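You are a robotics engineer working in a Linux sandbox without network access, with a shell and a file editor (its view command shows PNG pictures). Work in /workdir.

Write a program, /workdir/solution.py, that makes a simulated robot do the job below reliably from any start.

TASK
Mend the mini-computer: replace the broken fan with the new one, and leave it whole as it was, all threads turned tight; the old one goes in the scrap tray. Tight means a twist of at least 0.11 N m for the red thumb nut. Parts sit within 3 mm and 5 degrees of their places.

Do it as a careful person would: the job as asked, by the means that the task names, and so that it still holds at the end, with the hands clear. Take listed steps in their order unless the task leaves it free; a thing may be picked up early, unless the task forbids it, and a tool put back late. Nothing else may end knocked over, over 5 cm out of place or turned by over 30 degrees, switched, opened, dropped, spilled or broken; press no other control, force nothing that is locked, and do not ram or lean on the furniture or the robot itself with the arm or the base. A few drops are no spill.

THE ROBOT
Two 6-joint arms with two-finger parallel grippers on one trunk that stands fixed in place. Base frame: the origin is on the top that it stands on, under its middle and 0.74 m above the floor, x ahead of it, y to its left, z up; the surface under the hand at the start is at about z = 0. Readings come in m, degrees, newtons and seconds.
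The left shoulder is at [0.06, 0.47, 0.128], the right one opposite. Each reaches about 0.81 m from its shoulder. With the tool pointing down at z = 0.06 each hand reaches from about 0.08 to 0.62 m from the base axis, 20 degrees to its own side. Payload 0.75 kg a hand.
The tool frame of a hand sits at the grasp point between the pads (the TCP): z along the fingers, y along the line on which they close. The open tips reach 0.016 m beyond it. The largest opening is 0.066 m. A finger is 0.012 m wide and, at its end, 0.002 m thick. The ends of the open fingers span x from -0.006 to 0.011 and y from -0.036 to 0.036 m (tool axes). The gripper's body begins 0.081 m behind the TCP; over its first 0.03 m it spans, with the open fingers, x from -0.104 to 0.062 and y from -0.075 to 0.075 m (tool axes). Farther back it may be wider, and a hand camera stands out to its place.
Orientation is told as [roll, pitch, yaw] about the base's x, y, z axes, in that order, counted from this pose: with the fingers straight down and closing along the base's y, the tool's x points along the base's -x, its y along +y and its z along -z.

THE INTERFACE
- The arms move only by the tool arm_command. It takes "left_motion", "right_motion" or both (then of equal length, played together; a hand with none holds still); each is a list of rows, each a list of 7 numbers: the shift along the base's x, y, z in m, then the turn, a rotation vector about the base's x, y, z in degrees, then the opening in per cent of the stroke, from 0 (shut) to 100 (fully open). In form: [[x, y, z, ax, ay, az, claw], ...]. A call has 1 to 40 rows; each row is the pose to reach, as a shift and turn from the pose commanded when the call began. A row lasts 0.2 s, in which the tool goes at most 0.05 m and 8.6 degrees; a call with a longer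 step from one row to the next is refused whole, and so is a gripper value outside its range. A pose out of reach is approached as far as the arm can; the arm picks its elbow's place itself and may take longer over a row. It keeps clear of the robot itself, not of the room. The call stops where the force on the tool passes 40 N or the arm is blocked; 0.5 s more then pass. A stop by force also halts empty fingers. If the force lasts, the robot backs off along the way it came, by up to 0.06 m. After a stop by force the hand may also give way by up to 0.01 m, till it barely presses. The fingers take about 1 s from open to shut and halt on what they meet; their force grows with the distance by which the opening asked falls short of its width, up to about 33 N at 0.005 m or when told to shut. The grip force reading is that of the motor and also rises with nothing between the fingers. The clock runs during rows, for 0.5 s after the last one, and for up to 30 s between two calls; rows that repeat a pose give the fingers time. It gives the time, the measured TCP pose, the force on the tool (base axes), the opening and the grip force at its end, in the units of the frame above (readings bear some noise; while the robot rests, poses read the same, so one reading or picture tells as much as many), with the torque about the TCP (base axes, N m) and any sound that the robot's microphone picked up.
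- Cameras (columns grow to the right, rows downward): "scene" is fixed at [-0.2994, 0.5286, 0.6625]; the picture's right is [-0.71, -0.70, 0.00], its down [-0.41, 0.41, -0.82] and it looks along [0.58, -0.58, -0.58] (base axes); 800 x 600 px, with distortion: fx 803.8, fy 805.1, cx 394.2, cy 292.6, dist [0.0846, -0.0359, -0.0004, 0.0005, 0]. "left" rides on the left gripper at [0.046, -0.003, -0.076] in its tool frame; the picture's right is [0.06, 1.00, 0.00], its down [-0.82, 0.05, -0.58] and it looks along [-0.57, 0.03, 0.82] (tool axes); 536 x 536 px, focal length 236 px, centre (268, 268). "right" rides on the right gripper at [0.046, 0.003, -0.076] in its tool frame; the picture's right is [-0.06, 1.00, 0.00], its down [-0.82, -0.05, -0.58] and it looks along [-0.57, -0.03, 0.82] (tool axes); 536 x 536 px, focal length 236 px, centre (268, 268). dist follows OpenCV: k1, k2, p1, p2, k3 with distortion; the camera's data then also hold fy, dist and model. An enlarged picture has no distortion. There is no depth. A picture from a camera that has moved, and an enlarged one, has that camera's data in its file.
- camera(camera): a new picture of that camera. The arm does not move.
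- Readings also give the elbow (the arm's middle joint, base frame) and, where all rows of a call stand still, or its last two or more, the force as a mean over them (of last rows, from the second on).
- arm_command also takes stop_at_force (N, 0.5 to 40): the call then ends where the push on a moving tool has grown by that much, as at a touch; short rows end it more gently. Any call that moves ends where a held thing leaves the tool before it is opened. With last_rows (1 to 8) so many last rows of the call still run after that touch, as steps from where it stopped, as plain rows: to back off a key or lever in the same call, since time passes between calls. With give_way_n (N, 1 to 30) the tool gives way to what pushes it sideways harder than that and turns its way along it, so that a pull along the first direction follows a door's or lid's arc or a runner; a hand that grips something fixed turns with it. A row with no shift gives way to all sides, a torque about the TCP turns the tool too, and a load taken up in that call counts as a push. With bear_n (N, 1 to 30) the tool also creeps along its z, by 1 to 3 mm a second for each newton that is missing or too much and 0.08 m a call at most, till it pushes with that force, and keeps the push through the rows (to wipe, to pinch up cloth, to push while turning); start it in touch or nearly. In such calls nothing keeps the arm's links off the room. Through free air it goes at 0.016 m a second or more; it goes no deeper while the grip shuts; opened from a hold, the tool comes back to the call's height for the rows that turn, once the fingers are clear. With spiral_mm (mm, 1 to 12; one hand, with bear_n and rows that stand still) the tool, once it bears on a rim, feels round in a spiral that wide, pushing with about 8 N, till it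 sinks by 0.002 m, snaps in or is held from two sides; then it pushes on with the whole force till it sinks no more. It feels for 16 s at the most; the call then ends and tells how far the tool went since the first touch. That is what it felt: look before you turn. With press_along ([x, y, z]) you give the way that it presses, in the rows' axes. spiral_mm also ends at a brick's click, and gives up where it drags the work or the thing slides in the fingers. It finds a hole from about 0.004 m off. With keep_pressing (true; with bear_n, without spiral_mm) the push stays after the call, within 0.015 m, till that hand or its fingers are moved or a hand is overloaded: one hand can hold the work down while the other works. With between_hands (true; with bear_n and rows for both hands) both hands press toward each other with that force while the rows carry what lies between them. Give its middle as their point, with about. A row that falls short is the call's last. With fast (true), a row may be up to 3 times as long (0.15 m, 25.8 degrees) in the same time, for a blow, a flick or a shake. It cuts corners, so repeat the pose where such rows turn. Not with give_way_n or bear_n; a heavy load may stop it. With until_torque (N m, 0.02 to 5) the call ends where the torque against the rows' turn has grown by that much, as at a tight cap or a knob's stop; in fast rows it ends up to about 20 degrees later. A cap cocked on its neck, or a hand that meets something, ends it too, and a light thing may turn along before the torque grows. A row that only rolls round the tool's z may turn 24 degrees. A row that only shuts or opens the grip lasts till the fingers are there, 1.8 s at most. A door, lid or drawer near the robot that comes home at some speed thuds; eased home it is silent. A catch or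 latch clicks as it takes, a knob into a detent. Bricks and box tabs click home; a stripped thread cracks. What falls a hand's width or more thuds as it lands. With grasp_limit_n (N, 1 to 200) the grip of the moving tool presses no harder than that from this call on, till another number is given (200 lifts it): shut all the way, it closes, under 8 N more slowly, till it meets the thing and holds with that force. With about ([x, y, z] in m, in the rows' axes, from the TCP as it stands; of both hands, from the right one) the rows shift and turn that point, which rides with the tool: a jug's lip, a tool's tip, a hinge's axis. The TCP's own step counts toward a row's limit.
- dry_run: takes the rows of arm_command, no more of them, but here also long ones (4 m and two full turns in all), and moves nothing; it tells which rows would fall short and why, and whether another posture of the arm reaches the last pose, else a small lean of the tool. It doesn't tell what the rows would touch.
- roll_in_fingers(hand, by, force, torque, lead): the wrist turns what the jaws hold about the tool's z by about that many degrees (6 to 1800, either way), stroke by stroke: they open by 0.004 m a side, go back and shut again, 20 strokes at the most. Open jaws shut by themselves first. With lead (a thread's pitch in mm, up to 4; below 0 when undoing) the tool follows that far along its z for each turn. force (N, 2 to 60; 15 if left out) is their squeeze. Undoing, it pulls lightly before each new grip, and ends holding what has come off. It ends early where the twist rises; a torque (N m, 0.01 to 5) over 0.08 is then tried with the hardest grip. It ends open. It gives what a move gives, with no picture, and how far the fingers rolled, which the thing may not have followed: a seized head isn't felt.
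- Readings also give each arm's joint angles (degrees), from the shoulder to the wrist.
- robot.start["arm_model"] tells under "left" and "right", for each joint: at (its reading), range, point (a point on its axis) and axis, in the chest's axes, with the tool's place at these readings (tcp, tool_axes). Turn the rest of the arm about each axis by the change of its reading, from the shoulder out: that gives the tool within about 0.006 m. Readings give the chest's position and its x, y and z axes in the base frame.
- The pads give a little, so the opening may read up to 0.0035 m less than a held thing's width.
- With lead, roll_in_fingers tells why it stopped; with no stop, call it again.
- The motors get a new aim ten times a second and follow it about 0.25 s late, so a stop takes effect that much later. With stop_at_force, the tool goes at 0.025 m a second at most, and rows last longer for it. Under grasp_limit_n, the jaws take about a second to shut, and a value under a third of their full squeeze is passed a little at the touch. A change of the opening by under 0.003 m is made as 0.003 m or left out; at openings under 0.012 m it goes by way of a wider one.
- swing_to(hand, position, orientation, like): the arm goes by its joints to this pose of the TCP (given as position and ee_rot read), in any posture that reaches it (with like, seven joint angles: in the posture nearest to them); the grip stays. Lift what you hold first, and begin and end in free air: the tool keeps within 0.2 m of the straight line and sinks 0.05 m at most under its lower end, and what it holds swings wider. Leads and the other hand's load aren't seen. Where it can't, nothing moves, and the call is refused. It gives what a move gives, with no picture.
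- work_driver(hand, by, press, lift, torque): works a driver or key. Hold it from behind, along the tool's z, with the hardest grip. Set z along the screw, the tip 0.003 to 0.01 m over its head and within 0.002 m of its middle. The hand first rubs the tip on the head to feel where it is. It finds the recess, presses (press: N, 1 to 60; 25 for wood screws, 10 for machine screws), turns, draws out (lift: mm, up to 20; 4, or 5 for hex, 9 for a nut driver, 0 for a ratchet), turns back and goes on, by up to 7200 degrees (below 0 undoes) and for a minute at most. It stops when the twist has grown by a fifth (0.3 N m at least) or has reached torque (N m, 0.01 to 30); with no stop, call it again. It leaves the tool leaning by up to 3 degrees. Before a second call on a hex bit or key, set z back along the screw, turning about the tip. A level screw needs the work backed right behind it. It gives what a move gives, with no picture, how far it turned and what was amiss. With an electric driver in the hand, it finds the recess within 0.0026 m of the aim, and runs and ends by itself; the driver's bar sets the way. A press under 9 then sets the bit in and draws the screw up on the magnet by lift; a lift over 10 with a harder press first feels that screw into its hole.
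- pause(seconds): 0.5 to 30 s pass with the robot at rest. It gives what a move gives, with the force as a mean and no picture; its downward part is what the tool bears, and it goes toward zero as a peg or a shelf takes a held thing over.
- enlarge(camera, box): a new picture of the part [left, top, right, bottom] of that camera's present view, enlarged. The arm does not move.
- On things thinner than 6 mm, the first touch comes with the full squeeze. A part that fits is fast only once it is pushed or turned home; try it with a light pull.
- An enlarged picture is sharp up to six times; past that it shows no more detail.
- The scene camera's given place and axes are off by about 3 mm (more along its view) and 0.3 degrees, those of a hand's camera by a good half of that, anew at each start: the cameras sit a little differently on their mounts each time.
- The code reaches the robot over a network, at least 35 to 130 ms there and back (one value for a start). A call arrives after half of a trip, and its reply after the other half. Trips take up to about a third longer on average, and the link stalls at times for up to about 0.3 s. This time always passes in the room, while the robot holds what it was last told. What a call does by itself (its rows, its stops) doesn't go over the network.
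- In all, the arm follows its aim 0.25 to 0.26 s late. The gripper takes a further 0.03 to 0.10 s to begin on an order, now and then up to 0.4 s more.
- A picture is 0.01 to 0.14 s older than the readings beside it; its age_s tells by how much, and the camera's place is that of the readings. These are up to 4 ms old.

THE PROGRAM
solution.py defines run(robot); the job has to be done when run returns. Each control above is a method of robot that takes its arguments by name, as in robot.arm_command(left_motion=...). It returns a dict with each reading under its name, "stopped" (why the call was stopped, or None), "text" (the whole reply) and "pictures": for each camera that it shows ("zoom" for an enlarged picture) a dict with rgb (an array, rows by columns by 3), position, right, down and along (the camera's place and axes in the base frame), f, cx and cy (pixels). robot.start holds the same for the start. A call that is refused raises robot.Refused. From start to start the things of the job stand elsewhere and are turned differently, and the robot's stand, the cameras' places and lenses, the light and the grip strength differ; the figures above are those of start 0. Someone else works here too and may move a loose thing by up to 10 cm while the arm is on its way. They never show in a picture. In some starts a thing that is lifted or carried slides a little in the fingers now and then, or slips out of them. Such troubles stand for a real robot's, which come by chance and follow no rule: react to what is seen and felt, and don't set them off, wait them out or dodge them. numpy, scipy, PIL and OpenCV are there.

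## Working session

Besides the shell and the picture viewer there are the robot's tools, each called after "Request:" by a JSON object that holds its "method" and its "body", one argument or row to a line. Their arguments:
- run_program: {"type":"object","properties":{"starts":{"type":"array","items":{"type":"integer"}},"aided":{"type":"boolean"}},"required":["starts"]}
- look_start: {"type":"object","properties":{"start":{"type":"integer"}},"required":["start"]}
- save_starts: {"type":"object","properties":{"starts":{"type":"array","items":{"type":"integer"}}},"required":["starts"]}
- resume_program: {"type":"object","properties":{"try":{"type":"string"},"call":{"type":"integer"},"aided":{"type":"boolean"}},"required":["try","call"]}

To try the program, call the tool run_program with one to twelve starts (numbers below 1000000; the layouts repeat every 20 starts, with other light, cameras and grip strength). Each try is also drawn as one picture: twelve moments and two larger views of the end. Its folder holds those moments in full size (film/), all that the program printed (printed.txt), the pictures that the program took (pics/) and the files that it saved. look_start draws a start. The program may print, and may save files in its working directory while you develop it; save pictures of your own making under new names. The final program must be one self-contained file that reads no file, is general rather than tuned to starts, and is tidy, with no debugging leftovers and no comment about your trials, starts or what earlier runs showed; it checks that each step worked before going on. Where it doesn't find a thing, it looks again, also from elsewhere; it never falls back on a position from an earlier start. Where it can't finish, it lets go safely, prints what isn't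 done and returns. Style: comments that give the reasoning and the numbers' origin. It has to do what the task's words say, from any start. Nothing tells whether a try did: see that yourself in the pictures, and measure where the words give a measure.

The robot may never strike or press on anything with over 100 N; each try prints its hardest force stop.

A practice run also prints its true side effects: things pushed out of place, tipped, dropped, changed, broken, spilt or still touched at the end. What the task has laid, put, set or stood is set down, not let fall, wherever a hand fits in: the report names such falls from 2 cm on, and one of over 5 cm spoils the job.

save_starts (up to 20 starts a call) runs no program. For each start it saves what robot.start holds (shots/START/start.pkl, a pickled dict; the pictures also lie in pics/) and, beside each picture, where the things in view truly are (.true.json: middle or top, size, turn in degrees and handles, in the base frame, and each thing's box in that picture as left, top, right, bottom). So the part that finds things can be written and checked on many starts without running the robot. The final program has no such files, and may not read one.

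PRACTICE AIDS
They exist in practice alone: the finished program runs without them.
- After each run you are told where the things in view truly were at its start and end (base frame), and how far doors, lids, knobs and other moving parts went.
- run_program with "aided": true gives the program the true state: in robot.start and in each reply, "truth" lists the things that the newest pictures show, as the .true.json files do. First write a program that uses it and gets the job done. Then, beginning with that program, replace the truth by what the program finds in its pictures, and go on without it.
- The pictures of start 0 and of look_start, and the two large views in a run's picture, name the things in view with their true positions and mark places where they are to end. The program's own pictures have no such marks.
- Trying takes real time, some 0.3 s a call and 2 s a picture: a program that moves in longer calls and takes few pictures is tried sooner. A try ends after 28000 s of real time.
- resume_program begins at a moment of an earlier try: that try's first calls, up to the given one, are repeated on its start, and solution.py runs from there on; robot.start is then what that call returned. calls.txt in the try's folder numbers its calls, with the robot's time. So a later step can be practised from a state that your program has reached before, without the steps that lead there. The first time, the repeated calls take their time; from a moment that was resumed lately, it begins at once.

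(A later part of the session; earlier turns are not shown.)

View /workdir/w/o.png

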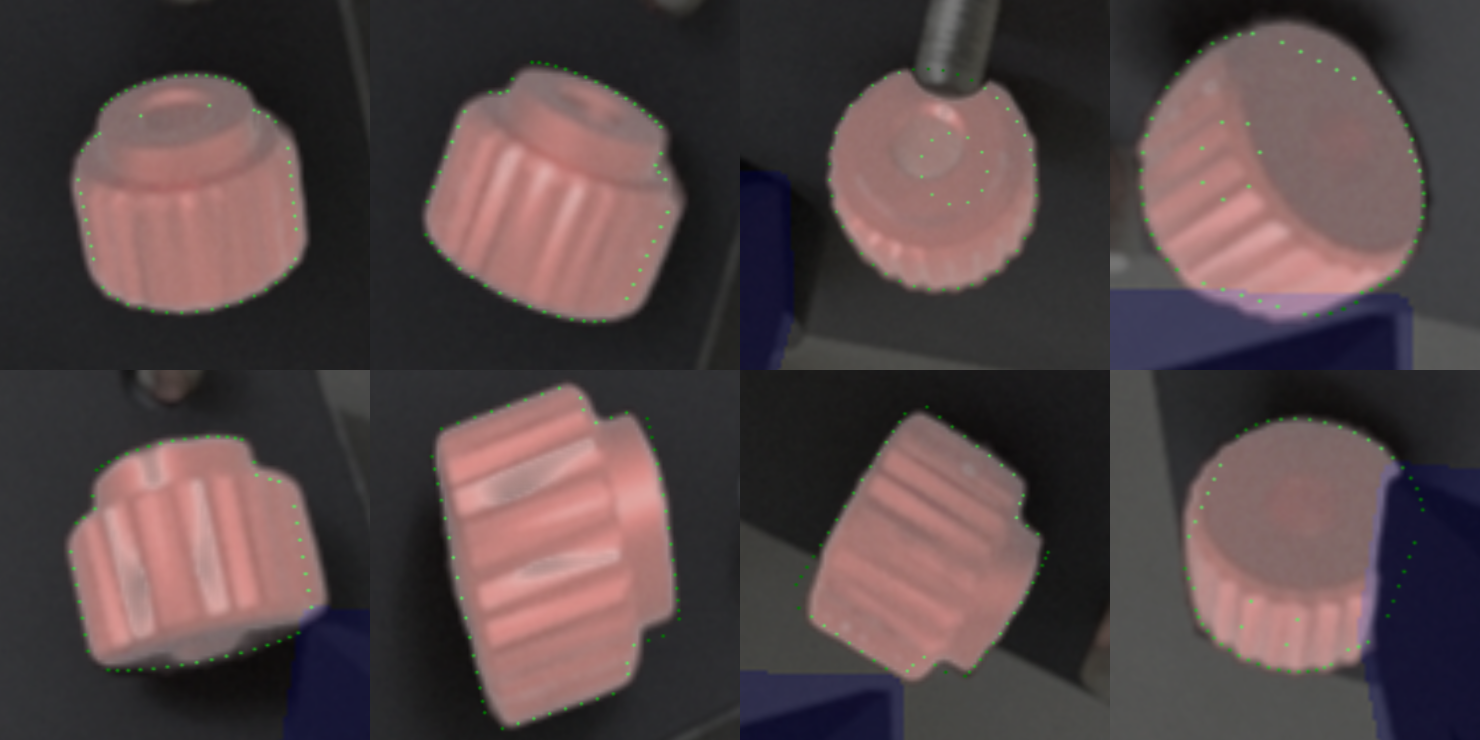

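```bash
cd /workdir; wc -l src/*; cat src/10_geo.py src/20_vision.py
```

```text
   92 src/10_geo.py
  352 src/20_vision.py
  187 src/25_shapes.py
   45 src/30_kin.py
  136 src/40_arm.py
  187 src/45_eye.py
  226 src/50_bench.py
  195 src/55_look.py
  279 src/60_handling.py
  268 src/70_job.py
 1967 total
import copy
from contextlib import suppress
from functools import partial

import cv2
import numpy as np
from numpy.linalg import inv, norm
from scipy.spatial.transform import Rotation

MM = 0.001
UP = np.array([0.0, 0.0, 1.0])


# ---------------------------------------------------------------- poses (4 x 4; m and degrees)

def pose(position=(0, 0, 0), turn=(0, 0, 0)):
    """The pose with this position and this rotation vector."""
    T = np.eye(4)
    T[:3, :3] = Rotation.from_rotvec(np.array(turn, float), degrees=True).as_matrix()
    T[:3, 3] = position
    return T


def from_axes(axes, position):
    """The pose nearest to three rounded axes."""
    u, _, v = np.linalg.svd(np.array(axes, float).T)
    T = pose(position)
    T[:3, :3] = u @ v
    return T


def flat(x, y, z, yaw):
    return pose((x, y, z), (0, 0, yaw))


def spun(yaw):
    return flat(0, 0, 0, yaw)


def raised(T, dz):
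    return pose((0, 0, dz)) @ T


def drawn_back(T, distance):
    """Tool pose T, drawn back along the fingers."""
    return T @ pose((0, 0, -distance))


def apply(T, points):
    return np.asarray(points) @ T[:3, :3].T + T[:3, 3]


def turn_of(R):
    return Rotation.from_matrix(R[:3, :3]).as_rotvec(degrees=True)


def gap(A, B):
    """The shift and the turn, in base axes, that take pose A to pose B."""
    return np.r_[B[:3, 3] - A[:3, 3], turn_of(B[:3, :3] @ A[:3, :3].T)]


def moved(T, step):
    """The inverse of gap: T after that shift, and that turn about its own origin."""
    out = pose(T[:3, 3] + step[:3], step[3:])
    out[:3, :3] = out[:3, :3] @ T[:3, :3]
    return out


def yaw_of(T):
    return np.degrees(np.arctan2(T[1, 0] - T[0, 1], T[0, 0] + T[1, 1]))


def tilt_of(T):
    return np.degrees(np.arccos(np.clip(T[2, 2], -1, 1)))


def levelled(T, z):
    return flat(T[0, 3], T[1, 3], z, yaw_of(T))


def wrap(angle, period=360.0):
    return (angle + period / 2) % period - period / 2


def apart(A, B):
    return norm(A[:2, 3] - B[:2, 3])


# The tool's axes with the fingers straight down and no yaw.
FINGERS_DOWN = np.diag([-1.0, 1.0, -1.0, 1.0])
UPSIDE_DOWN = pose(turn=(180, 0, 0))


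# ---------------------------------------------------------------- fitting shapes to pictures

# How red, green and blue change on crossing an edge outward. Changes are taken as shares of the
# local value, which makes them independent of the light and of the camera's colour cast.
LIGHTER = np.array([1, 1, 1]) / 3
REDDER = np.array([1.0, -0.5, -0.5])
BLUER = np.array([-1.0, 0.0, 1.0])
WARMER = np.array([1.0, 0.0, 0.0])
ANY = np.zeros(3)


class Edges:
    """Points along the edges of a shape, in its own frame.

    out points across the edge, tone says how the colour changes that way, and drop is the height
    of the wall under the edge: where that wall faces the camera, its foot is the outline."""

    def __init__(self, point, out, tone, drop=0.0, along=None):
        self.point, self.out = np.array(point, float), np.array(out, float)
        self.tone = np.broadcast_to(tone, self.point.shape)
        self.drop = np.broadcast_to(drop, len(self.point))
        self.along = np.cross(UP, self.out) if along is None else np.array(along, float)

    def __add__(self, other):
        return Edges(*(np.concatenate([getattr(self, k), getattr(other, k)])
                       for k in ("point", "out", "tone", "drop", "along")))

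    def __getitem__(self, which):
        return Edges(self.point[which], self.out[which], self.tone[which], self.drop[which], self.along[which])

    def seen_from(self, eye):
        """The points that show from there, with their directions out and along, and their tones."""
        facing = ((eye - self.point) * self.out).sum(1) > 0
        return self.point - (facing * self.drop)[:, None] * UP, self.out, self.along, self.tone


class Aspects:
    """Edges that change with the angle between a thing's axis and the line of sight.

    table holds them for equal shares of 0 to 180 degrees. Those of a round thing are given as
    seen from its x side, and are turned toward the eye."""

    def __init__(self, table, is_round=False):
        self.table, self.is_round = table, is_round

    def __add__(self, other):
        return Aspects([a + b for a, b in zip(self.table, other.table)], self.is_round)

    def __getitem__(self, which):
        return Aspects([edges[which] for edges in self.table], self.is_round)

    def seen_from(self, eye):
        x, y, z = eye - 7 * MM * UP
        edges = self.table[int(np.arctan2(np.hypot(x, y), z) / np.pi * (len(self.table) - 1e-9))]
        if not self.is_round:
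            return edges.seen_from(eye)
        turn = spun(np.degrees(np.arctan2(y, x)))[:3, :3].T
        return edges.point @ turn, edges.out @ turn, edges.along @ turn, edges.tone


def rectangle(half, z, tone, drop=0.0, corner=1.5, n=30):
    """The four sides of a rectangle (mm), without its corners."""
    point, out = [], []
    for o in np.array([[1, 0, 0], [0, 1, 0], [-1, 0, 0], [0, -1, 0]]):
        reach, length = np.broadcast_to(half, 2)[::1 if o[0] else -1]
        s = np.linspace(-1, 1, n)[:, None] * (length - corner)
        point += list(o * reach + s * np.cross(UP, o) + z * UP)
        out += [o] * n
    return Edges(np.array(point) * MM, out, tone, drop * MM)


def circle(radius, z, tone, drop=0.0, at=(0, 0), n=48):
    a = (np.arange(n) + 0.5) * 2 * np.pi / n
    out = np.c_[np.cos(a), np.sin(a), 0 * a]
    return Edges((out * radius + [*at, z]) * MM, out, tone, drop * MM)


# Points on a fan's blades.
BLADES = (circle(13, 8, ANY, n=24) + circle(18, 8, ANY, n=24)).point


class View:
    """A picture with its camera's pose; hidden marks the pixels that the robot itself covers."""

    def __init__(self, picture, camera_pose=None):
        self.data = picture
        self.pose = self.told_pose(picture) if camera_pose is None else camera_pose
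        self.smooth = cv2.GaussianBlur(picture["rgb"].astype(np.float32) + 12, (0, 0), 0.7)
        self.size = np.array(self.smooth.shape[1::-1])
        self.hidden = np.zeros(self.smooth.shape[:2], np.uint8)
        self.focal = np.array([picture["f"], picture.get("fy", picture["f"])])
        self.centre = np.array([picture["cx"], picture["cy"]]) - 0.5
        self.blurred = {}

    @staticmethod
    def told_pose(picture):
        return from_axes([picture[k] for k in ("right", "down", "along")], picture["position"])

    def project(self, points):
        p = (points - self.pose[:3, 3]) @ self.pose[:3, :3]
        x = p[..., :2] / np.maximum(p[..., 2:], 0.004)
        if self.data.get("dist") is not None:
            k1, k2 = self.data["dist"][:2]
            r2 = np.minimum((x ** 2).sum(-1, keepdims=True), 1.0)
            x = x * (1 + k1 * r2 + k2 * r2 ** 2)
        return x * self.focal + self.centre

    def pixel_size(self, point):
        return norm(point - self.pose[:3, 3]) / self.focal[0]

    def hide(self, points, margin=2):
        """Mark the convex body with these corners as covering what lies behind it."""
        hull = cv2.convexHull(np.round(self.project(points)).astype(np.int32))
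        cv2.fillConvexPoly(self.hidden, hull, 1)
        cv2.polylines(self.hidden, [hull], True, 1, 2 * margin + 1)

    def simplified(self, shape, T):
        """This view without the stripes of a shape at about T. The dark gaps of a grille are closed.
        For a knurled red thing the first channel tells only what is red, and the others the light."""
        if not (shape.stripes or shape.red):
            return self
        view = copy.copy(self)
        view.blurred = {}
        if shape.red:
            red, green = self.smooth[..., :1], self.smooth[..., 1:2]
            view.smooth = np.dstack([1 + np.clip(4 * (red - green) / (red + green) - 0.3, 0, 1), red, red])
        else:
            middle, beside = self.project(apply(T, [(0, 0, shape.top), (shape.stripes, 0, shape.top)]))
            size = 2 * int(min(norm(beside - middle), 40) / 2) + 3
            view.smooth = cv2.morphologyEx(self.smooth, cv2.MORPH_CLOSE,
                                           cv2.getStructuringElement(cv2.MORPH_ELLIPSE, (size, size)))
        return view

    def index(self, uv):
        """The flat index of the nearest pixels, and whether these show the room."""
        ij = np.round(uv).astype(int)
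        inside = ((ij >= 2) & (ij < self.size - 2)).all(-1)
        k = np.where(inside, ij[..., 1] * self.size[0] + ij[..., 0], 0)
        return k, inside & (self.hidden.ravel()[k] == 0)

    def slopes(self, blur):
        """The colour steps to the right and downward, spread over about blur pixels. Gentle
        slopes, such as the rim of a shadow, are left out."""
        sigma = 1.4 ** round(np.log(np.clip(blur, 0.7, 25)) / np.log(1.4))
        if sigma not in self.blurred:
            du, dv = (cv2.Sobel(np.log(self.smooth), -1, *d) / 8 for d in ((1, 0), (0, 1)))
            steep = (du ** 2 + dv ** 2).mean(-1, keepdims=True)
            keep = steep / (steep + 0.015 ** 2) * (self.hidden[..., None] == 0)
            self.blurred[sigma] = [cv2.GaussianBlur(d * keep, (0, 0), sigma).reshape(-1, 3)
                                   * 2.5 * np.hypot(sigma, 1) for d in (du, dv)]
        return self.blurred[sigma]

    def crossing(self, edges, T):
        """The edge points of a shape at T, their pixels, their directions across and along, and their tones."""
        points, out, along, tone = edges.seen_from(apply(inv(T), self.pose[:3, 3]))
        uv, out, along = self.project(apply(T, [points, points + 1e-4 * out, points + 1e-4 * along]))
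        along = (along - uv) / (norm(along - uv, axis=1, keepdims=True) + 1e-12)
        across = along[:, ::-1] * [1, -1]
        return points, uv, across * np.sign(((out - uv) * across).sum(1))[:, None], along, tone

    def steepness(self, T):
        """The cosine of the angle between the z axis of T and the way from it to the camera."""
        sight = self.pose[:3, 3] - T[:3, 3]
        return T[:3, 2] @ sight / norm(sight)


def strength(change, tone):
    """How strongly these colour changes go the expected way."""
    return np.where(tone.any(-1), (change * tone).sum(-1), norm(change, axis=-1) / np.sqrt(3))


def search(view, edges, poses, shifts, blur):
    """Scores (0 to 1) of a shape at each of the poses, shifted by each of the shifts.

    blur (m) is how far off an edge may be and still count. What is hidden scores a little, so
    that a part half behind a finger is still found, but one wholly hidden is not."""
    middle = pose(shifts.mean(0))
    du, dv = view.slopes(blur / view.pixel_size((middle @ poses[0])[:3, 3]))
    scores = []
    for T in poses:
        points, _, across, along, tone = view.crossing(edges, middle @ T)
        k, seen = view.index(view.project(apply(T, points) + shifts[:, None]))
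        right, down = du[k], dv[k]
        # A change along the edge counts against it, or any busy patch would score well.
        s, against = (strength(right * way[:, :1] + down * way[:, 1:], tone) for way in (across, along))
        s -= abs(against)
        scores.append(np.where(seen, np.maximum(s / (abs(s) + 0.15), -0.3), 0.12).mean(1))
    return np.array(scores)


class Fit:
    """A shape's pose, the share of its visible edge points that lie on edges in the picture,
    the share that is visible, and the pose's covariance (shift and turn in base axes)."""

    def __init__(self, T, match, shown, spread):
        self.pose, self.match, self.shown, self.spread = T, match, shown, spread

    def worth(self):
        return self.match * min(self.shown, 0.6)


def refine(view, edges, T, reach, doubt, start=None):
    """Pull a shape at about T onto the edges in the picture.

    reach (m) is how far to look for them at first; doubt holds the six standard deviations of T
    (m, degrees), which keep what the picture can't tell where it was."""
    prior, start = np.diag(1 / np.square(doubt)), T if start is None else start
    unit = np.array([1e-5] * 3 + [1e-2] * 3)
    span = float(np.clip(reach / view.pixel_size(T[:3, 3]), 3, 40))
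    # The mean of three lines across an edge, 0.7 mm apart, evens out a nut's knurls.
    beside = max(1.5, 0.7 * MM / view.pixel_size(T[:3, 3]))
    for span in [span * 0.55 ** i for i in range(8) if span * 0.55 ** i > 2.6] + [2.5, 2.0]:
        points, uv, across, along, tone = view.crossing(edges, T)
        steps = np.arange(-np.ceil(span) - 1.5, np.ceil(span) + 1.6, 0.5)
        line = uv[:, None] + steps[:, None] * across[:, None]
        profile = np.mean([cv2.remap(view.smooth, (line + k * along[:, None]).astype(np.float32), None,
                                     cv2.INTER_LINEAR, borderMode=cv2.BORDER_REPLICATE)
                           for k in (-beside, 0, beside)], axis=0)
        change = (profile[:, 4:] - profile[:, :-4]) / profile.mean(1, keepdims=True)
        s = strength(change, tone[:, None])
        steps = steps[2:-2]
        peak = (s[:, 1:-1] >= s[:, :-2]) & (s[:, 1:-1] >= s[:, 2:]) & (s[:, 1:-1] > 0.04)
        rank = peak * np.sqrt(abs(s[:, 1:-1])) * np.exp(-0.5 * (steps[1:-1] / span) ** 2)
        row, i = np.arange(len(uv)), rank.argmax(1) + 1
        a, b, c = s[row, i - 1], s[row, i], s[row, i + 1]
        offset = steps[i] + 0.25 * (a - c) / np.minimum(a - 2 * b + c, -1e-6) * peak.any(1)
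        found = uv + offset[:, None] * across
        seen = view.index(uv)[1]
        good = seen & view.index(found)[1] & peak.any(1)

        def miss(T):
            return ((view.project(apply(T, points)) - found) * across).sum(1)

        for k in range(5):
            r = miss(T)
            J = np.array([miss(moved(T, d)) - r for d in np.diag(unit)]).T / unit
            scale = max(0.6, span * 0.6 ** (k + 1))
            w = good / (1 + (r / scale) ** 2) ** 2 / scale ** 2
            information = J.T @ (J * w[:, None]) + prior
            T = moved(T, -np.linalg.solve(information, J.T @ (w * r) + prior @ gap(start, T)))
    on_edge = good & (abs(miss(T)) < max(0.8, 0.25 * MM / view.pixel_size(T[:3, 3])))
    refine.last = on_edge, seen
    return Fit(T, on_edge.sum() / max(seen.sum(), 1), seen.mean(), inv(information))


def fit_shape(view, shape, T, reach, doubt, start=None):
    """refine with all of a shape's edges. The two fans differ mainly in the colour of their blades."""
    fit = refine(view.simplified(shape, T) if shape.red else view, shape.edges, T, reach, doubt, start)
    if shape.period and abs(view.steepness(fit.pose)) < 0.3:
        # Seen on edge, a flat thing would match any straight line.
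        fit.match /= 2
    if shape.blue is not None:
        k, seen = view.index(view.project(apply(fit.pose, BLADES)))
        red, _, blue = view.smooth.reshape(-1, 3)[k[seen]].T
        if seen.any() and (np.median((blue - red) / (blue + red)) > 0.16) != shape.blue:
            fit.match /= 2
    return fit


def sweep(view, edges, poses, radius, step, each):
    """The best places for a shape's edges in any of the poses, shifted by up to radius.

    Perspective changes its look from place to place, so a wide search goes tile by tile; each
    tile gives so many places. They come as (score, pose), the best first."""
    cells = int(radius / step + 0.5)
    grid = np.mgrid[-cells:cells + 1, -cells:cells + 1, 0:1].reshape(3, -1).T
    grid = grid[norm(grid, axis=1) <= cells + 0.5]
    grid = grid[view.index(view.project(poses[0][:3, 3] + grid * step))[1] | (cells < 20)]
    tiles, axes, found = np.round(grid / 21), np.array(poses)[:, :3, :3], []
    for tile in np.unique(tiles, axis=0):
        shifts = grid[(tiles == tile).all(1)] * step
        scores = search(view, edges[::2], poses, shifts, 0.7 * step)
        for _ in range(each):
            i, j = np.unravel_index(scores.argmax(), scores.shape)
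            found.append((scores[i, j], pose(shifts[j]) @ poses[i]))
            alike = (axes * axes[i]).sum((1, 2)) > 1 + 2 * np.cos(np.radians(30))
            scores[np.ix_(alike, norm(shifts - shifts[j], axis=1) < 2.5 * step)] = -1
    return sorted(found, key=lambda f: -f[0])


def locate(view, shape, guess, doubt):
    """The best fit of a shape within three times doubt (as in refine) of the guess."""
    radius, swing = 3 * max(doubt[:2]), min(3 * doubt[5], shape.period / 2)
    step = np.clip(radius / 40, shape.grain, 1.7 * shape.grain)
    yaws = np.linspace(-swing, swing, 2 * int(swing / np.degrees(step / shape.radius) + 0.5) + 1)
    coarse = view.simplified(shape, guess)
    found = sweep(coarse, shape.outline, [guess @ spun(a) for a in yaws], radius, step, 2)
    fits = [fit_shape(view, shape, guess, 0.6 * MM, doubt)] if radius < 0.03 else []
    for score, T in found[:6]:
        for reach in (1.5 * step + doubt[2], 0.7 * step) * int(score > 0.7 * found[0][0]):
            rough = refine(coarse, shape.outline, T, reach, doubt)
            fits.append(fit_shape(view, shape, rough.pose, 0.6 * MM, doubt, T))
    best = max(fits or [Fit(guess, 0.0, 0.0, np.eye(6))], key=Fit.worth)
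    # A fit may have caught only some of its edges. Its neighbours are tried: nearer or farther,
    # aside, tilted, turned, and one stripe on.
    sight = best.pose[:3, 3] - view.pose[:3, 3]
    hops = np.diag(np.minimum(1.5 * np.array(doubt), [1.5 * MM, 1.5 * MM, 3 * MM, 3, 3, 4]))
    hops[2, :2] = sight[:2] / sight[2] * hops[2, 2]
    if shape.stripes:
        hops = np.vstack([hops, np.r_[shape.stripes * best.pose[:3, 0], 0, 0, 0]])
    for _ in range(3):
        if best.match > 0.9 or best.match < 0.15:
            break
        start = moved(best.pose, np.r_[0, 0, gap(best.pose, guess)[2:5], 0])
        hop = max((fit_shape(view, shape, moved(best.pose, h), 1.5 * MM, doubt, start)
                   for h in (*hops, *-hops)), key=Fit.worth)
        if hop.worth() < 1.03 * best.worth():
            break
        best = hop
    return best


def fallen_poses(view, shape, point):
    """The poses, apart from its yaw, in which a shape may be seen at point, or a little nearer or
    farther. A nut rests on an end or on its side. A flat thing may lean anyhow, but is only told
    while one of its faces shows well."""
    sight = view.pose[:3, 3] - point
    if shape.period:
        facing = pose(turn=np.cross(UP, sight) * np.degrees(np.arccos(sight[2] / norm(sight))) / norm(sight[:2]))
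        faces = [pose((0, 0, -shape.top))] + [UPSIDE_DOWN] * isinstance(shape.core, Aspects)
        # A circle looks the same at opposite slants, so half of the ways round are enough.
        turns = [facing @ spun(way) @ pose(turn=(slant, 0, 0)) @ face for face in faces
                 for slant, n in ((0, 1), (35, 4), (52, 6), (64, 8)) for way in np.arange(n) * 180 / n]
    else:
        turns = [np.eye(4), UPSIDE_DOWN] + [spun(way) @ pose(turn=(90, 0, 0)) for way in range(0, 360, 20)]
        turns = [turn @ pose((0, 0, -shape.top / 2)) for turn in turns]
    return [pose(point + nearer * sight) @ turn for nearer in (0, -0.13, 0.13) for turn in turns]


def locate_askew(view, shape, point, radius):
    """The best fit of a shape that lies anyhow within radius of point. Its round core is sought
    first, which tells its place and slant; only then is its yaw tried."""
    coarse, step = view.simplified(shape, pose(point)), 2 * MM
    doubt = [0.01] * 3 + [10 if shape.period else 2] * 2 + [10]
    cores = [refine(coarse, shape.core, T, reach, doubt) for reach in (step, 2 * step) for _, T
             in sweep(coarse, shape.core, fallen_poses(view, shape, point), radius, step, 8)[:20]]
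    starts, fits = [], [Fit(pose(point), 0.0, 0.0, np.eye(6))]
    for core in sorted(cores, key=Fit.worth, reverse=True):
        T = core.pose
        if len(starts) < 8 and all(apart(T, S) > 5 * MM or T[:3, 2] @ S[:3, 2] < 0.97 for S in starts):
            starts.append(T)
            if shape.period:
                middle = apply(T, view.crossing(shape.core, T)[0].mean(0))
                sight = view.pose[:3, 3] - middle
                starts.append(pose(middle, 180 * sight / norm(sight)) @ pose(-middle) @ T)
    for T in starts:
        for yaw in range(0, shape.period or 1, 10):
            rough = refine(coarse, shape.outline, T @ spun(yaw), max(shape.radius / 14, MM), doubt)
            fits.append(fit_shape(view, shape, rough.pose, 0.6 * MM, doubt))
    fits = sorted(fits, key=Fit.worth)[-3:]
    return max(fits + [locate(view, shape, fit.pose, np.array(doubt) * 0.3) for fit in fits], key=Fit.worth)
```

```bash
cd /workdir; cat src/25_shapes.py; cat w/cal3.py; cat w/ask1.py
```

```text
# ---------------------------------------------------------------- the shapes (mm)

# The largest opening, and how far the finger tips reach beyond the TCP.
STROKE, TIPS = 66 * MM, 16 * MM


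def finger_edges(width):
    """The outline of both fingers as their own camera sees them, in tool axes."""
    near_tip, far_tip = np.array([8.55, -0.09, 16.2]), np.array([-1.5, 0.07, 15.5])
    back, front = np.array([12.55, -12.6, -6.75]), np.array([-17.1, -4.33, -26.75])
    point, out, along = [], [], []
    for side in np.array([[1, 1, 1], [1, -1, 1]]):
        for a, b, o, t in ((near_tip, back, (1, 0, 1), np.linspace(0.06, 0.8, 20)),
                           (near_tip, far_tip, (0, 1, 0.3), np.linspace(0.2, 0.8, 8)),
                           (far_tip, front, (0, 1, 0), np.linspace(0.05, 0.95, 30))):
            point += list(((a + t[:, None] * (b - a)) * MM - [0, width / 2, 0]) * side)
            out += [o * side] * len(t)
            along += [(b - a) * side / norm(b - a)] * len(t)
    return Edges(point, out, LIGHTER, along=along)


def finger_bodies(width):
    """Corner points of two convex bodies that cover the fingers in their own camera's picture."""
    corners = np.array([[8.6, 0, 16.2], [-1.5, 0, 15.5], [14, -12.6, -6.8], [14, -80, -6.8],
                        [-25, -6.5, -48], [-25, -80, -48]]) * MM - [0, width / 2, 0]
    return [corners, corners * [1, -1, 1]]


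def finger_points(width):
    """Points on the fingers, in tool axes. They are wedges that end 2 mm thick."""
    return np.array([(x, side * (width / 2 / MM + y), 16 - back)
                     for back in (0, 4, 8, 12, 17, 23, 30, 38, 48, 60) for side in (-1, 1)
                     for x in (-3 - 0.37 * back, 3, 10) for y in (0, 2 + 0.5 * back)]) * MM


# Points on the gripper's body, on its camera and on the wrist, in tool axes.
HAND_POINTS = np.array(
    [(x, y, z) for x in (-104, -65, -20, 20, 62) for y in (-70, -25, 25, 70) for z in (-81, -111)]
    + [(70, y, -70) for y in (-25, 25)]
    + [(x, y, z) for x in (-45, 45) for y in (-45, 45) for z in (-160, -220)]) * MM


class Shape:
    """What a thing looks like. Its origin is the middle of its underside.

    outline is searched for, detail only helps the last fit, and core is what is round of it.
    period (degrees) is the turn after which it looks the same, 0 if it is round. half and height
    give a box round it, and blocks, as (x, y, half length, half width, top), a closer model. sure
    is the match from which a fit needs no second thought; under least it is taken for chance.
    A striped patch is searched for by its outline, with the gaps closed, or the fit would lock on
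    to the wrong stripe. grip holds the width between the pads, the finger tips' height and how
    far off its middle the thing can be taken."""

    def __init__(self, outline, detail, period, half, height, sure,
                 core=None, blocks=None, striped=None, red=False, blue=None, grip=(0, 0, 0)):
        self.outline = outline + striped if striped else outline
        self.edges = outline + detail if detail else outline
        self.core = core or striped or outline
        self.period, self.sure, self.least, self.red, self.blue = period, sure, 0.85 * sure, red, blue
        self.stripes = 4.5 * MM if striped else 0
        self.width, self.tips, self.play = np.array(grip) * MM
        self.blocks = np.array(blocks or [(0, 0, *np.broadcast_to(half, 2), height)]) * MM
        self.top = self.blocks[:, 4].max()
        corners = np.array([[1, 1], [1, -1], [-1, -1], [-1, 1]]) * half
        if not period:
            corners = circle(half, 0, ANY, n=12).point[:, :2] / MM
        self.radius = norm(corners[0]) * MM
        self.body = np.array([[*c, z] for c in corners for z in (0, height)]) * MM
        self.cloud = np.mgrid[-1:1:4j, -1:1:4j, 0:1:2j].reshape(3, -1).T * self.body.max(0)
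        self.grain = np.clip(self.radius / 14, 2 * MM, 4 * MM)


def walls(x, y, top):
    """The blocks of four walls, 3 mm thick, with these outer half sizes."""
    return [block for side in (-1, 1) for block in
            ((side * (x - 1.5), 0, 1.5, y, top), (0, side * (y - 1.5), x, 1.5, top))]


def grille():
    """The lid's eleven bright bars, 1.8 mm wide and 4.5 mm apart, in a ring of 25 mm radius."""
    point, out = [], []
    for x in np.arange(-5, 6) * 4.5:
        half = np.sqrt(25 ** 2 - x ** 2)
        for side in (-1, 1):
            point += [(x + side * 0.9, y * half, 16.8) for y in (-0.6, 0.6)]
            point += [(x, side * half, 17)]
            out += [(side, 0, 0)] * 2 + [(x / 25, side * half / 25, 0)]
    return Edges(np.array(point) * MM, out, -LIGHTER)


def screw_holes(z, tone, n):
    first, *others = (circle(1.5, z, tone, at=(x, y), n=n) for x in (-20.25, 20.25) for y in (-20.25, 20.25))
    return sum(others, first)


def struts():
    """The cross under a fan, 2.1 mm wide."""
    ways = [spun(yaw) for yaw in (0, 90, 180, 270)]
    point = [apply(way, (x, side * 1.05, 0)) for way in ways for x in (4, 7.5, 14, 20) for side in (-1, 1)]
    return Edges(np.array(point) * MM, [way[:3, 1] for way in ways for _ in range(8)], ANY)


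def fan_shapes(label_tone, blue):
    """A fan as it lies level, as it looks from afar, where its holes don't show, and as it looks
    at any slant. It is known by its hub and its screw holes, whatever it lies on. The finger tips
    stay 7 mm up, since its seat in the case has a rim."""
    label, hub = circle(8.05, 11.6, label_tone, n=32), circle(10.1, 1, -LIGHTER, n=24)
    near = Shape(rectangle(25, 12, ANY, corner=5, n=8) + label + screw_holes(12, LIGHTER, 8),
                 circle(23.3, 12, ANY, n=32), 90, 25, 12, 0.64, blue=blue, grip=(50, 7, 12))
    far = Shape(rectangle(25, 12, LIGHTER, drop=12, corner=5, n=16) + label,
                circle(23.3, 12, ANY, n=24), 90, 25, 12, 0.6, blue=blue)
    top, under = (screw_holes(z, ANY, 4) + circle(23.3, z, ANY, n=24) + rectangle(25, z, ANY, corner=5, n=4)
                  + rectangle(25, z, ANY, drop=2 * z - 12, corner=4, n=8) for z in (12, 0))
    fallen = Shape(Aspects([label + top, hub + under + struts()]), None, 90, 25, 12, 0.72,
                   core=Aspects([label, hub]), blue=blue, grip=(50, 5, 12))
    return near, far, fallen


def barrel(radius, low, high, angle):
    """The outline of a red cylinder as seen from its x side, at this angle (radians) to its axis,
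    and a test of which points (m) it covers."""
    cos, sin = np.cos(angle), np.sin(angle)
    ring = circle(radius, 0, ANY, n=44)
    ring = ring[abs(ring.out[:, 0]) > 0.4 * sin ** 2]
    end = np.where(ring.out[:, :1] * cos < 0, 1, -1)
    ends = Edges(ring.point + np.where(end > 0, high, low) * MM * UP, ring.out + end * sin * UP,
                 -WARMER, along=ring.along)
    n = int((high - low) * sin / 1.2)
    point = np.array([(0, y, z) for y in (-radius, radius) for z in np.linspace(low + 1, high - 1, n)]).reshape(-1, 3)

    def covers(points):
        x, y, z = points.T / MM
        bulge = np.sqrt(np.maximum(radius ** 2 - y ** 2, 0)) * abs(cos)
        return (abs(y) < radius) & (abs((z - (high + low) / 2) * sin - x * cos) < (high - low) / 2 * sin + bulge)

    return ends + Edges(point * MM, point * [0, 1, 0], -WARMER, along=point * 0 + UP), covers


def nut_outline(angle):
    """A nut's outline as seen from its x side, at this angle (degrees) to its axis. Its knurled
    body stands on a collar. At a grazing angle the body's wall mirrors the ground and isn't red."""
    if abs(angle - 90) > 50:
        return circle(8.9, 13.1 if angle < 90 else 4.4, -WARMER, n=44)
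    (body, in_body), (collar, in_collar) = (barrel(*size, np.radians(angle))
                                            for size in ((8.7, 3.9, 13.7), (6.3, 0, 4)))
    return body[~in_collar(body.point)] + collar[~in_body(collar.point)]


def nut_face(angle):
    """The hole in the end of a nut that shows at this angle to its axis."""
    return circle(2.78, 14 * (angle < 90), LIGHTER - WARMER / 3, n=int(14 * np.cos(np.radians(angle)) ** 2))


STUDS = [(58, 58), (-58, -58)]
# A nut rises by this much, in turns of 0.8 mm, before it is off its thread.
THREAD, PITCH = 5 * MM, 0.8 * MM
STUD_SHAPE = Shape(circle(2.5, 7.2, -LIGHTER, drop=7.2, n=24), None, 0, 2.5, 8, 0.5)
NUT_SHAPE = Shape(circle(8.75, 13.1, -REDDER, n=44) + circle(2.78, 14, WARMER, n=24), circle(8.2, 14, ANY, n=16),
                  0, 9, 14, 0.6, grip=(17.5, 2.5, 0))
FALLEN_NUT_SHAPE = Shape(*(Aspects([edges(angle) for angle in range(5, 180, 10)], True)
                           for edges in (nut_outline, nut_face)), 0, 9, 14, 0.65, red=True, grip=(17.5, 2.5, 0))
CASE_SHAPE = Shape(
    rectangle(67, 42, LIGHTER - BLUER / 4),
    sum((circle(5.9, 42, -LIGHTER, at=stud, n=16) for stud in STUDS), rectangle(70, 42, ANY, n=16)),
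    180, 70, 53, 0.65,
    blocks=[(0, 0, 70, 70, 11), (0, 0, 28, 28, 27.5), *walls(70, 70, 42),
            *[(*stud, half, half, top) for stud in STUDS for half, top in ((6, 42), (2.5, 53))]])
# The lid is taken by the round boss in its middle, and the duct by the ring on its square foot.
LID_EDGES = rectangle(70, 3, LIGHTER - BLUER / 2, drop=3)
LID_SHAPE = Shape(LID_EDGES, grille(), 180, 70, 3, 0.8, striped=circle(24.5, 17, -LIGHTER, n=64),
                  blocks=[(0, 0, 70, 70, 3), (0, 0, 25, 25, 17)], grip=(56, 6.5, 0))
DUCT_FOOT, DUCT_BORE = rectangle(27.5, 5.5, ANY, drop=5.5, n=16), circle(20.9, 16.8, LIGHTER, n=32)
DUCT_RING, DUCT_MOUTH = circle(23.6, 16.8, -LIGHTER, n=24), circle(20.9, 4.2, LIGHTER, n=40)
DUCT_SHAPE = Shape(DUCT_FOOT + DUCT_BORE, DUCT_RING, 90, 27.5, 17, 0.62, grip=(47.4, 8, 0))
FALLEN_DUCT_SHAPE = Shape(
    Aspects([DUCT_SHAPE.edges, rectangle(27.5, 0, ANY, drop=-5.5, n=16) + DUCT_MOUTH]), None,
    90, 27.5, 17, 0.7, core=Aspects([DUCT_BORE, DUCT_MOUTH]), grip=(55, 7, 12))
# From afar only the nuts tell which of the lid's diagonals is which.
SHUT_SHAPE = Shape(sum((circle(8.6, 16.2, -REDDER, drop=13.2, at=stud, n=24) for stud in STUDS),
                       LID_EDGES), None, 180, 70, 3, 0.75)
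NEW_FAN_SHAPE, FAR_NEW_FAN_SHAPE, FALLEN_NEW_FAN_SHAPE = fan_shapes(LIGHTER + BLUER / 2, True)
OLD_FAN_SHAPE, FAR_OLD_FAN_SHAPE, FALLEN_OLD_FAN_SHAPE = fan_shapes(-LIGHTER, False)
TRAY_FLOOR = 4 * MM
TRAY_SHAPE = Shape(rectangle((54.5, 47), 26, -REDDER, drop=21.5, corner=12), None,
                   180, (55, 47.5), 26, 0.8, blocks=[(0, 0, 55, 47.5, 4), *walls(55, 47.5, 26)])
import sys;sys.path.insert(0,'/workdir/dev')
from fits import *
import itertools
S=FALLEN_NUT_SHAPE;V=[];run='025_start116';L=load(run)
for i in (1552,1576,1610,1645,1652,1693,1743,1752):
    v=getview(run,L,L[i])[0];f=locate_askew(v,S,np.array([.271,.166,.053]),.02);V.append((v.simplified(S,f.pose),f.pose,np.degrees(np.arccos(v.steepness(f.pose@pose((0,0,.007)))))));print(i,P(f.pose),'%.2f'%f.match,V[-1][2])
R=[]
for r,lo,hi,rc,c0 in itertools.product((8.8,9.0,9.2),(3.4,3.8),(13.6,14),(6.3,6.6),(0,)):
    ms=[]
    for v,T,a in V:
        (b,ib),(c,ic)=(barrel(*s,np.radians(a)) for s in ((r,lo,hi),(rc,c0,4)));E=b[~ic(b.point)]+c[~ib(c.point)]
        U=T@spun(np.degrees(np.arctan2(*apply(inv(T),v.pose[:3,3])[1::-1])));ms.append(refine(v,E,U,.0006,[.005]*3+[1,1,5]).match)
    R.append((np.mean(ms),r,lo,hi,rc,np.round(ms,2)))
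for x in sorted(R,key=lambda x:-x[0])[:8]: print(x)
sheet(G,[cv2.resize(cv2.getRectSubPix(cv2.resize(cv2.cvtColor(((v.smooth[...,0]-1)*200).astype(np.uint8),cv2.COLOR_GRAY2BGR),None,fx=3,fy=3)//2+draw(G,v,[(S.edges,T)],3)//2,(int(.09/v.pixel_size(T[:3,3])),)*2,tuple(map(float,v.project(apply(T,[0,0,.007]))*3))),(370,370)) for v,T,a in V],4)
"""ask1.py run:i,i[:SHAPE] ... [-r=radius]: the slanted search on logged pictures, against the truth"""
import sys;sys.path.insert(0,'/workdir/dev')
from fits import *
import time
from multiprocessing import Pool
cv2.setNumThreads(1)
opt=dict(x[1:].split('=') for x in sys.argv[1:] if x[0]=='-')
NM={'NEW':'new fan','OLD':'broken fan','DUC':'air duct','NUT':'red thumb nut','LID':'computer lid'}
def job(a):
    run,i=a;L=load(run);e=L[i];v,n=getview(run,L,e);nm=e['shape'].replace('FALLEN_','');S=G.get('FALLEN_'+nm,G[nm])
    point,radius=e.get('askew',(e['pose'][:3,3]*[1,1,0]+[.01,.01,0],.06));point=np.r_[point[:2],.03] if 'hunt' in e['where'] or 'askew' not in e else point
    t=time.time();f=locate_askew(v,S,point,float(opt.get('r',radius)));t=time.time()-t
    c=apply(f.pose,[0,0,S.top/2]);tr=[]
    for k in range(e['pic'],len(L)):
        tr=[x for x in L[k].get('truth') or [] if x['name']==NM[nm[:3]] and 'centre' in x]
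        if len(tr)>(nm[:3]=='NUT') or tr and k>e['pic']+20: break
    tr=min(tr,key=lambda x:norm(np.array(x['centre'])-point)) if tr else dict(centre=[0,0,0],tilt=-1)
    print(run,i,'m%.2f s%.2f'%(f.match,f.shown),'err',np.round((c-tr['centre'])*1e3),'tilt %.0f true %d'%(tilt_of(f.pose),tr['tilt']),'view %.0f'%np.degrees(np.arccos(v.steepness(f.pose))),'%.0f s'%t,flush=True)
    p=np.array(tr['centre']) if tr['tilt']>=0 else c
    im=draw(G,v,[(S.edges,f.pose)],3);uv=v.project(p)*3;h=int(S.radius*1.5/v.pixel_size(p)*3);sz=int(opt.get('d',300))
    im=cv2.resize(cv2.getRectSubPix(im,(2*h,2*h),tuple(map(float,uv))),(sz,sz),interpolation=cv2.INTER_AREA);cv2.putText(im,f"{run[-3:]}#{i} m{f.match:.2f}",(4,14),0,.45,(0,255,255));return im
jobs=[]
for a in [x for x in sys.argv[1:] if x[0]!='-']:
    run,ii=a.split(':')
    if ii in('hunt','ASKEW'): jobs+=[(run,i) for i,e in enumerate(load(run)) if e['kind']=='fit' and 'ASKEW' in e['where'] and ii in e['where']][:int(opt.get('n',8))]
    else: jobs+=[(run,int(i)) for i in ii.split(',')]
sheet(G,Pool(2).map(job,jobs,1),1500//int(opt.get('d',300)))
```

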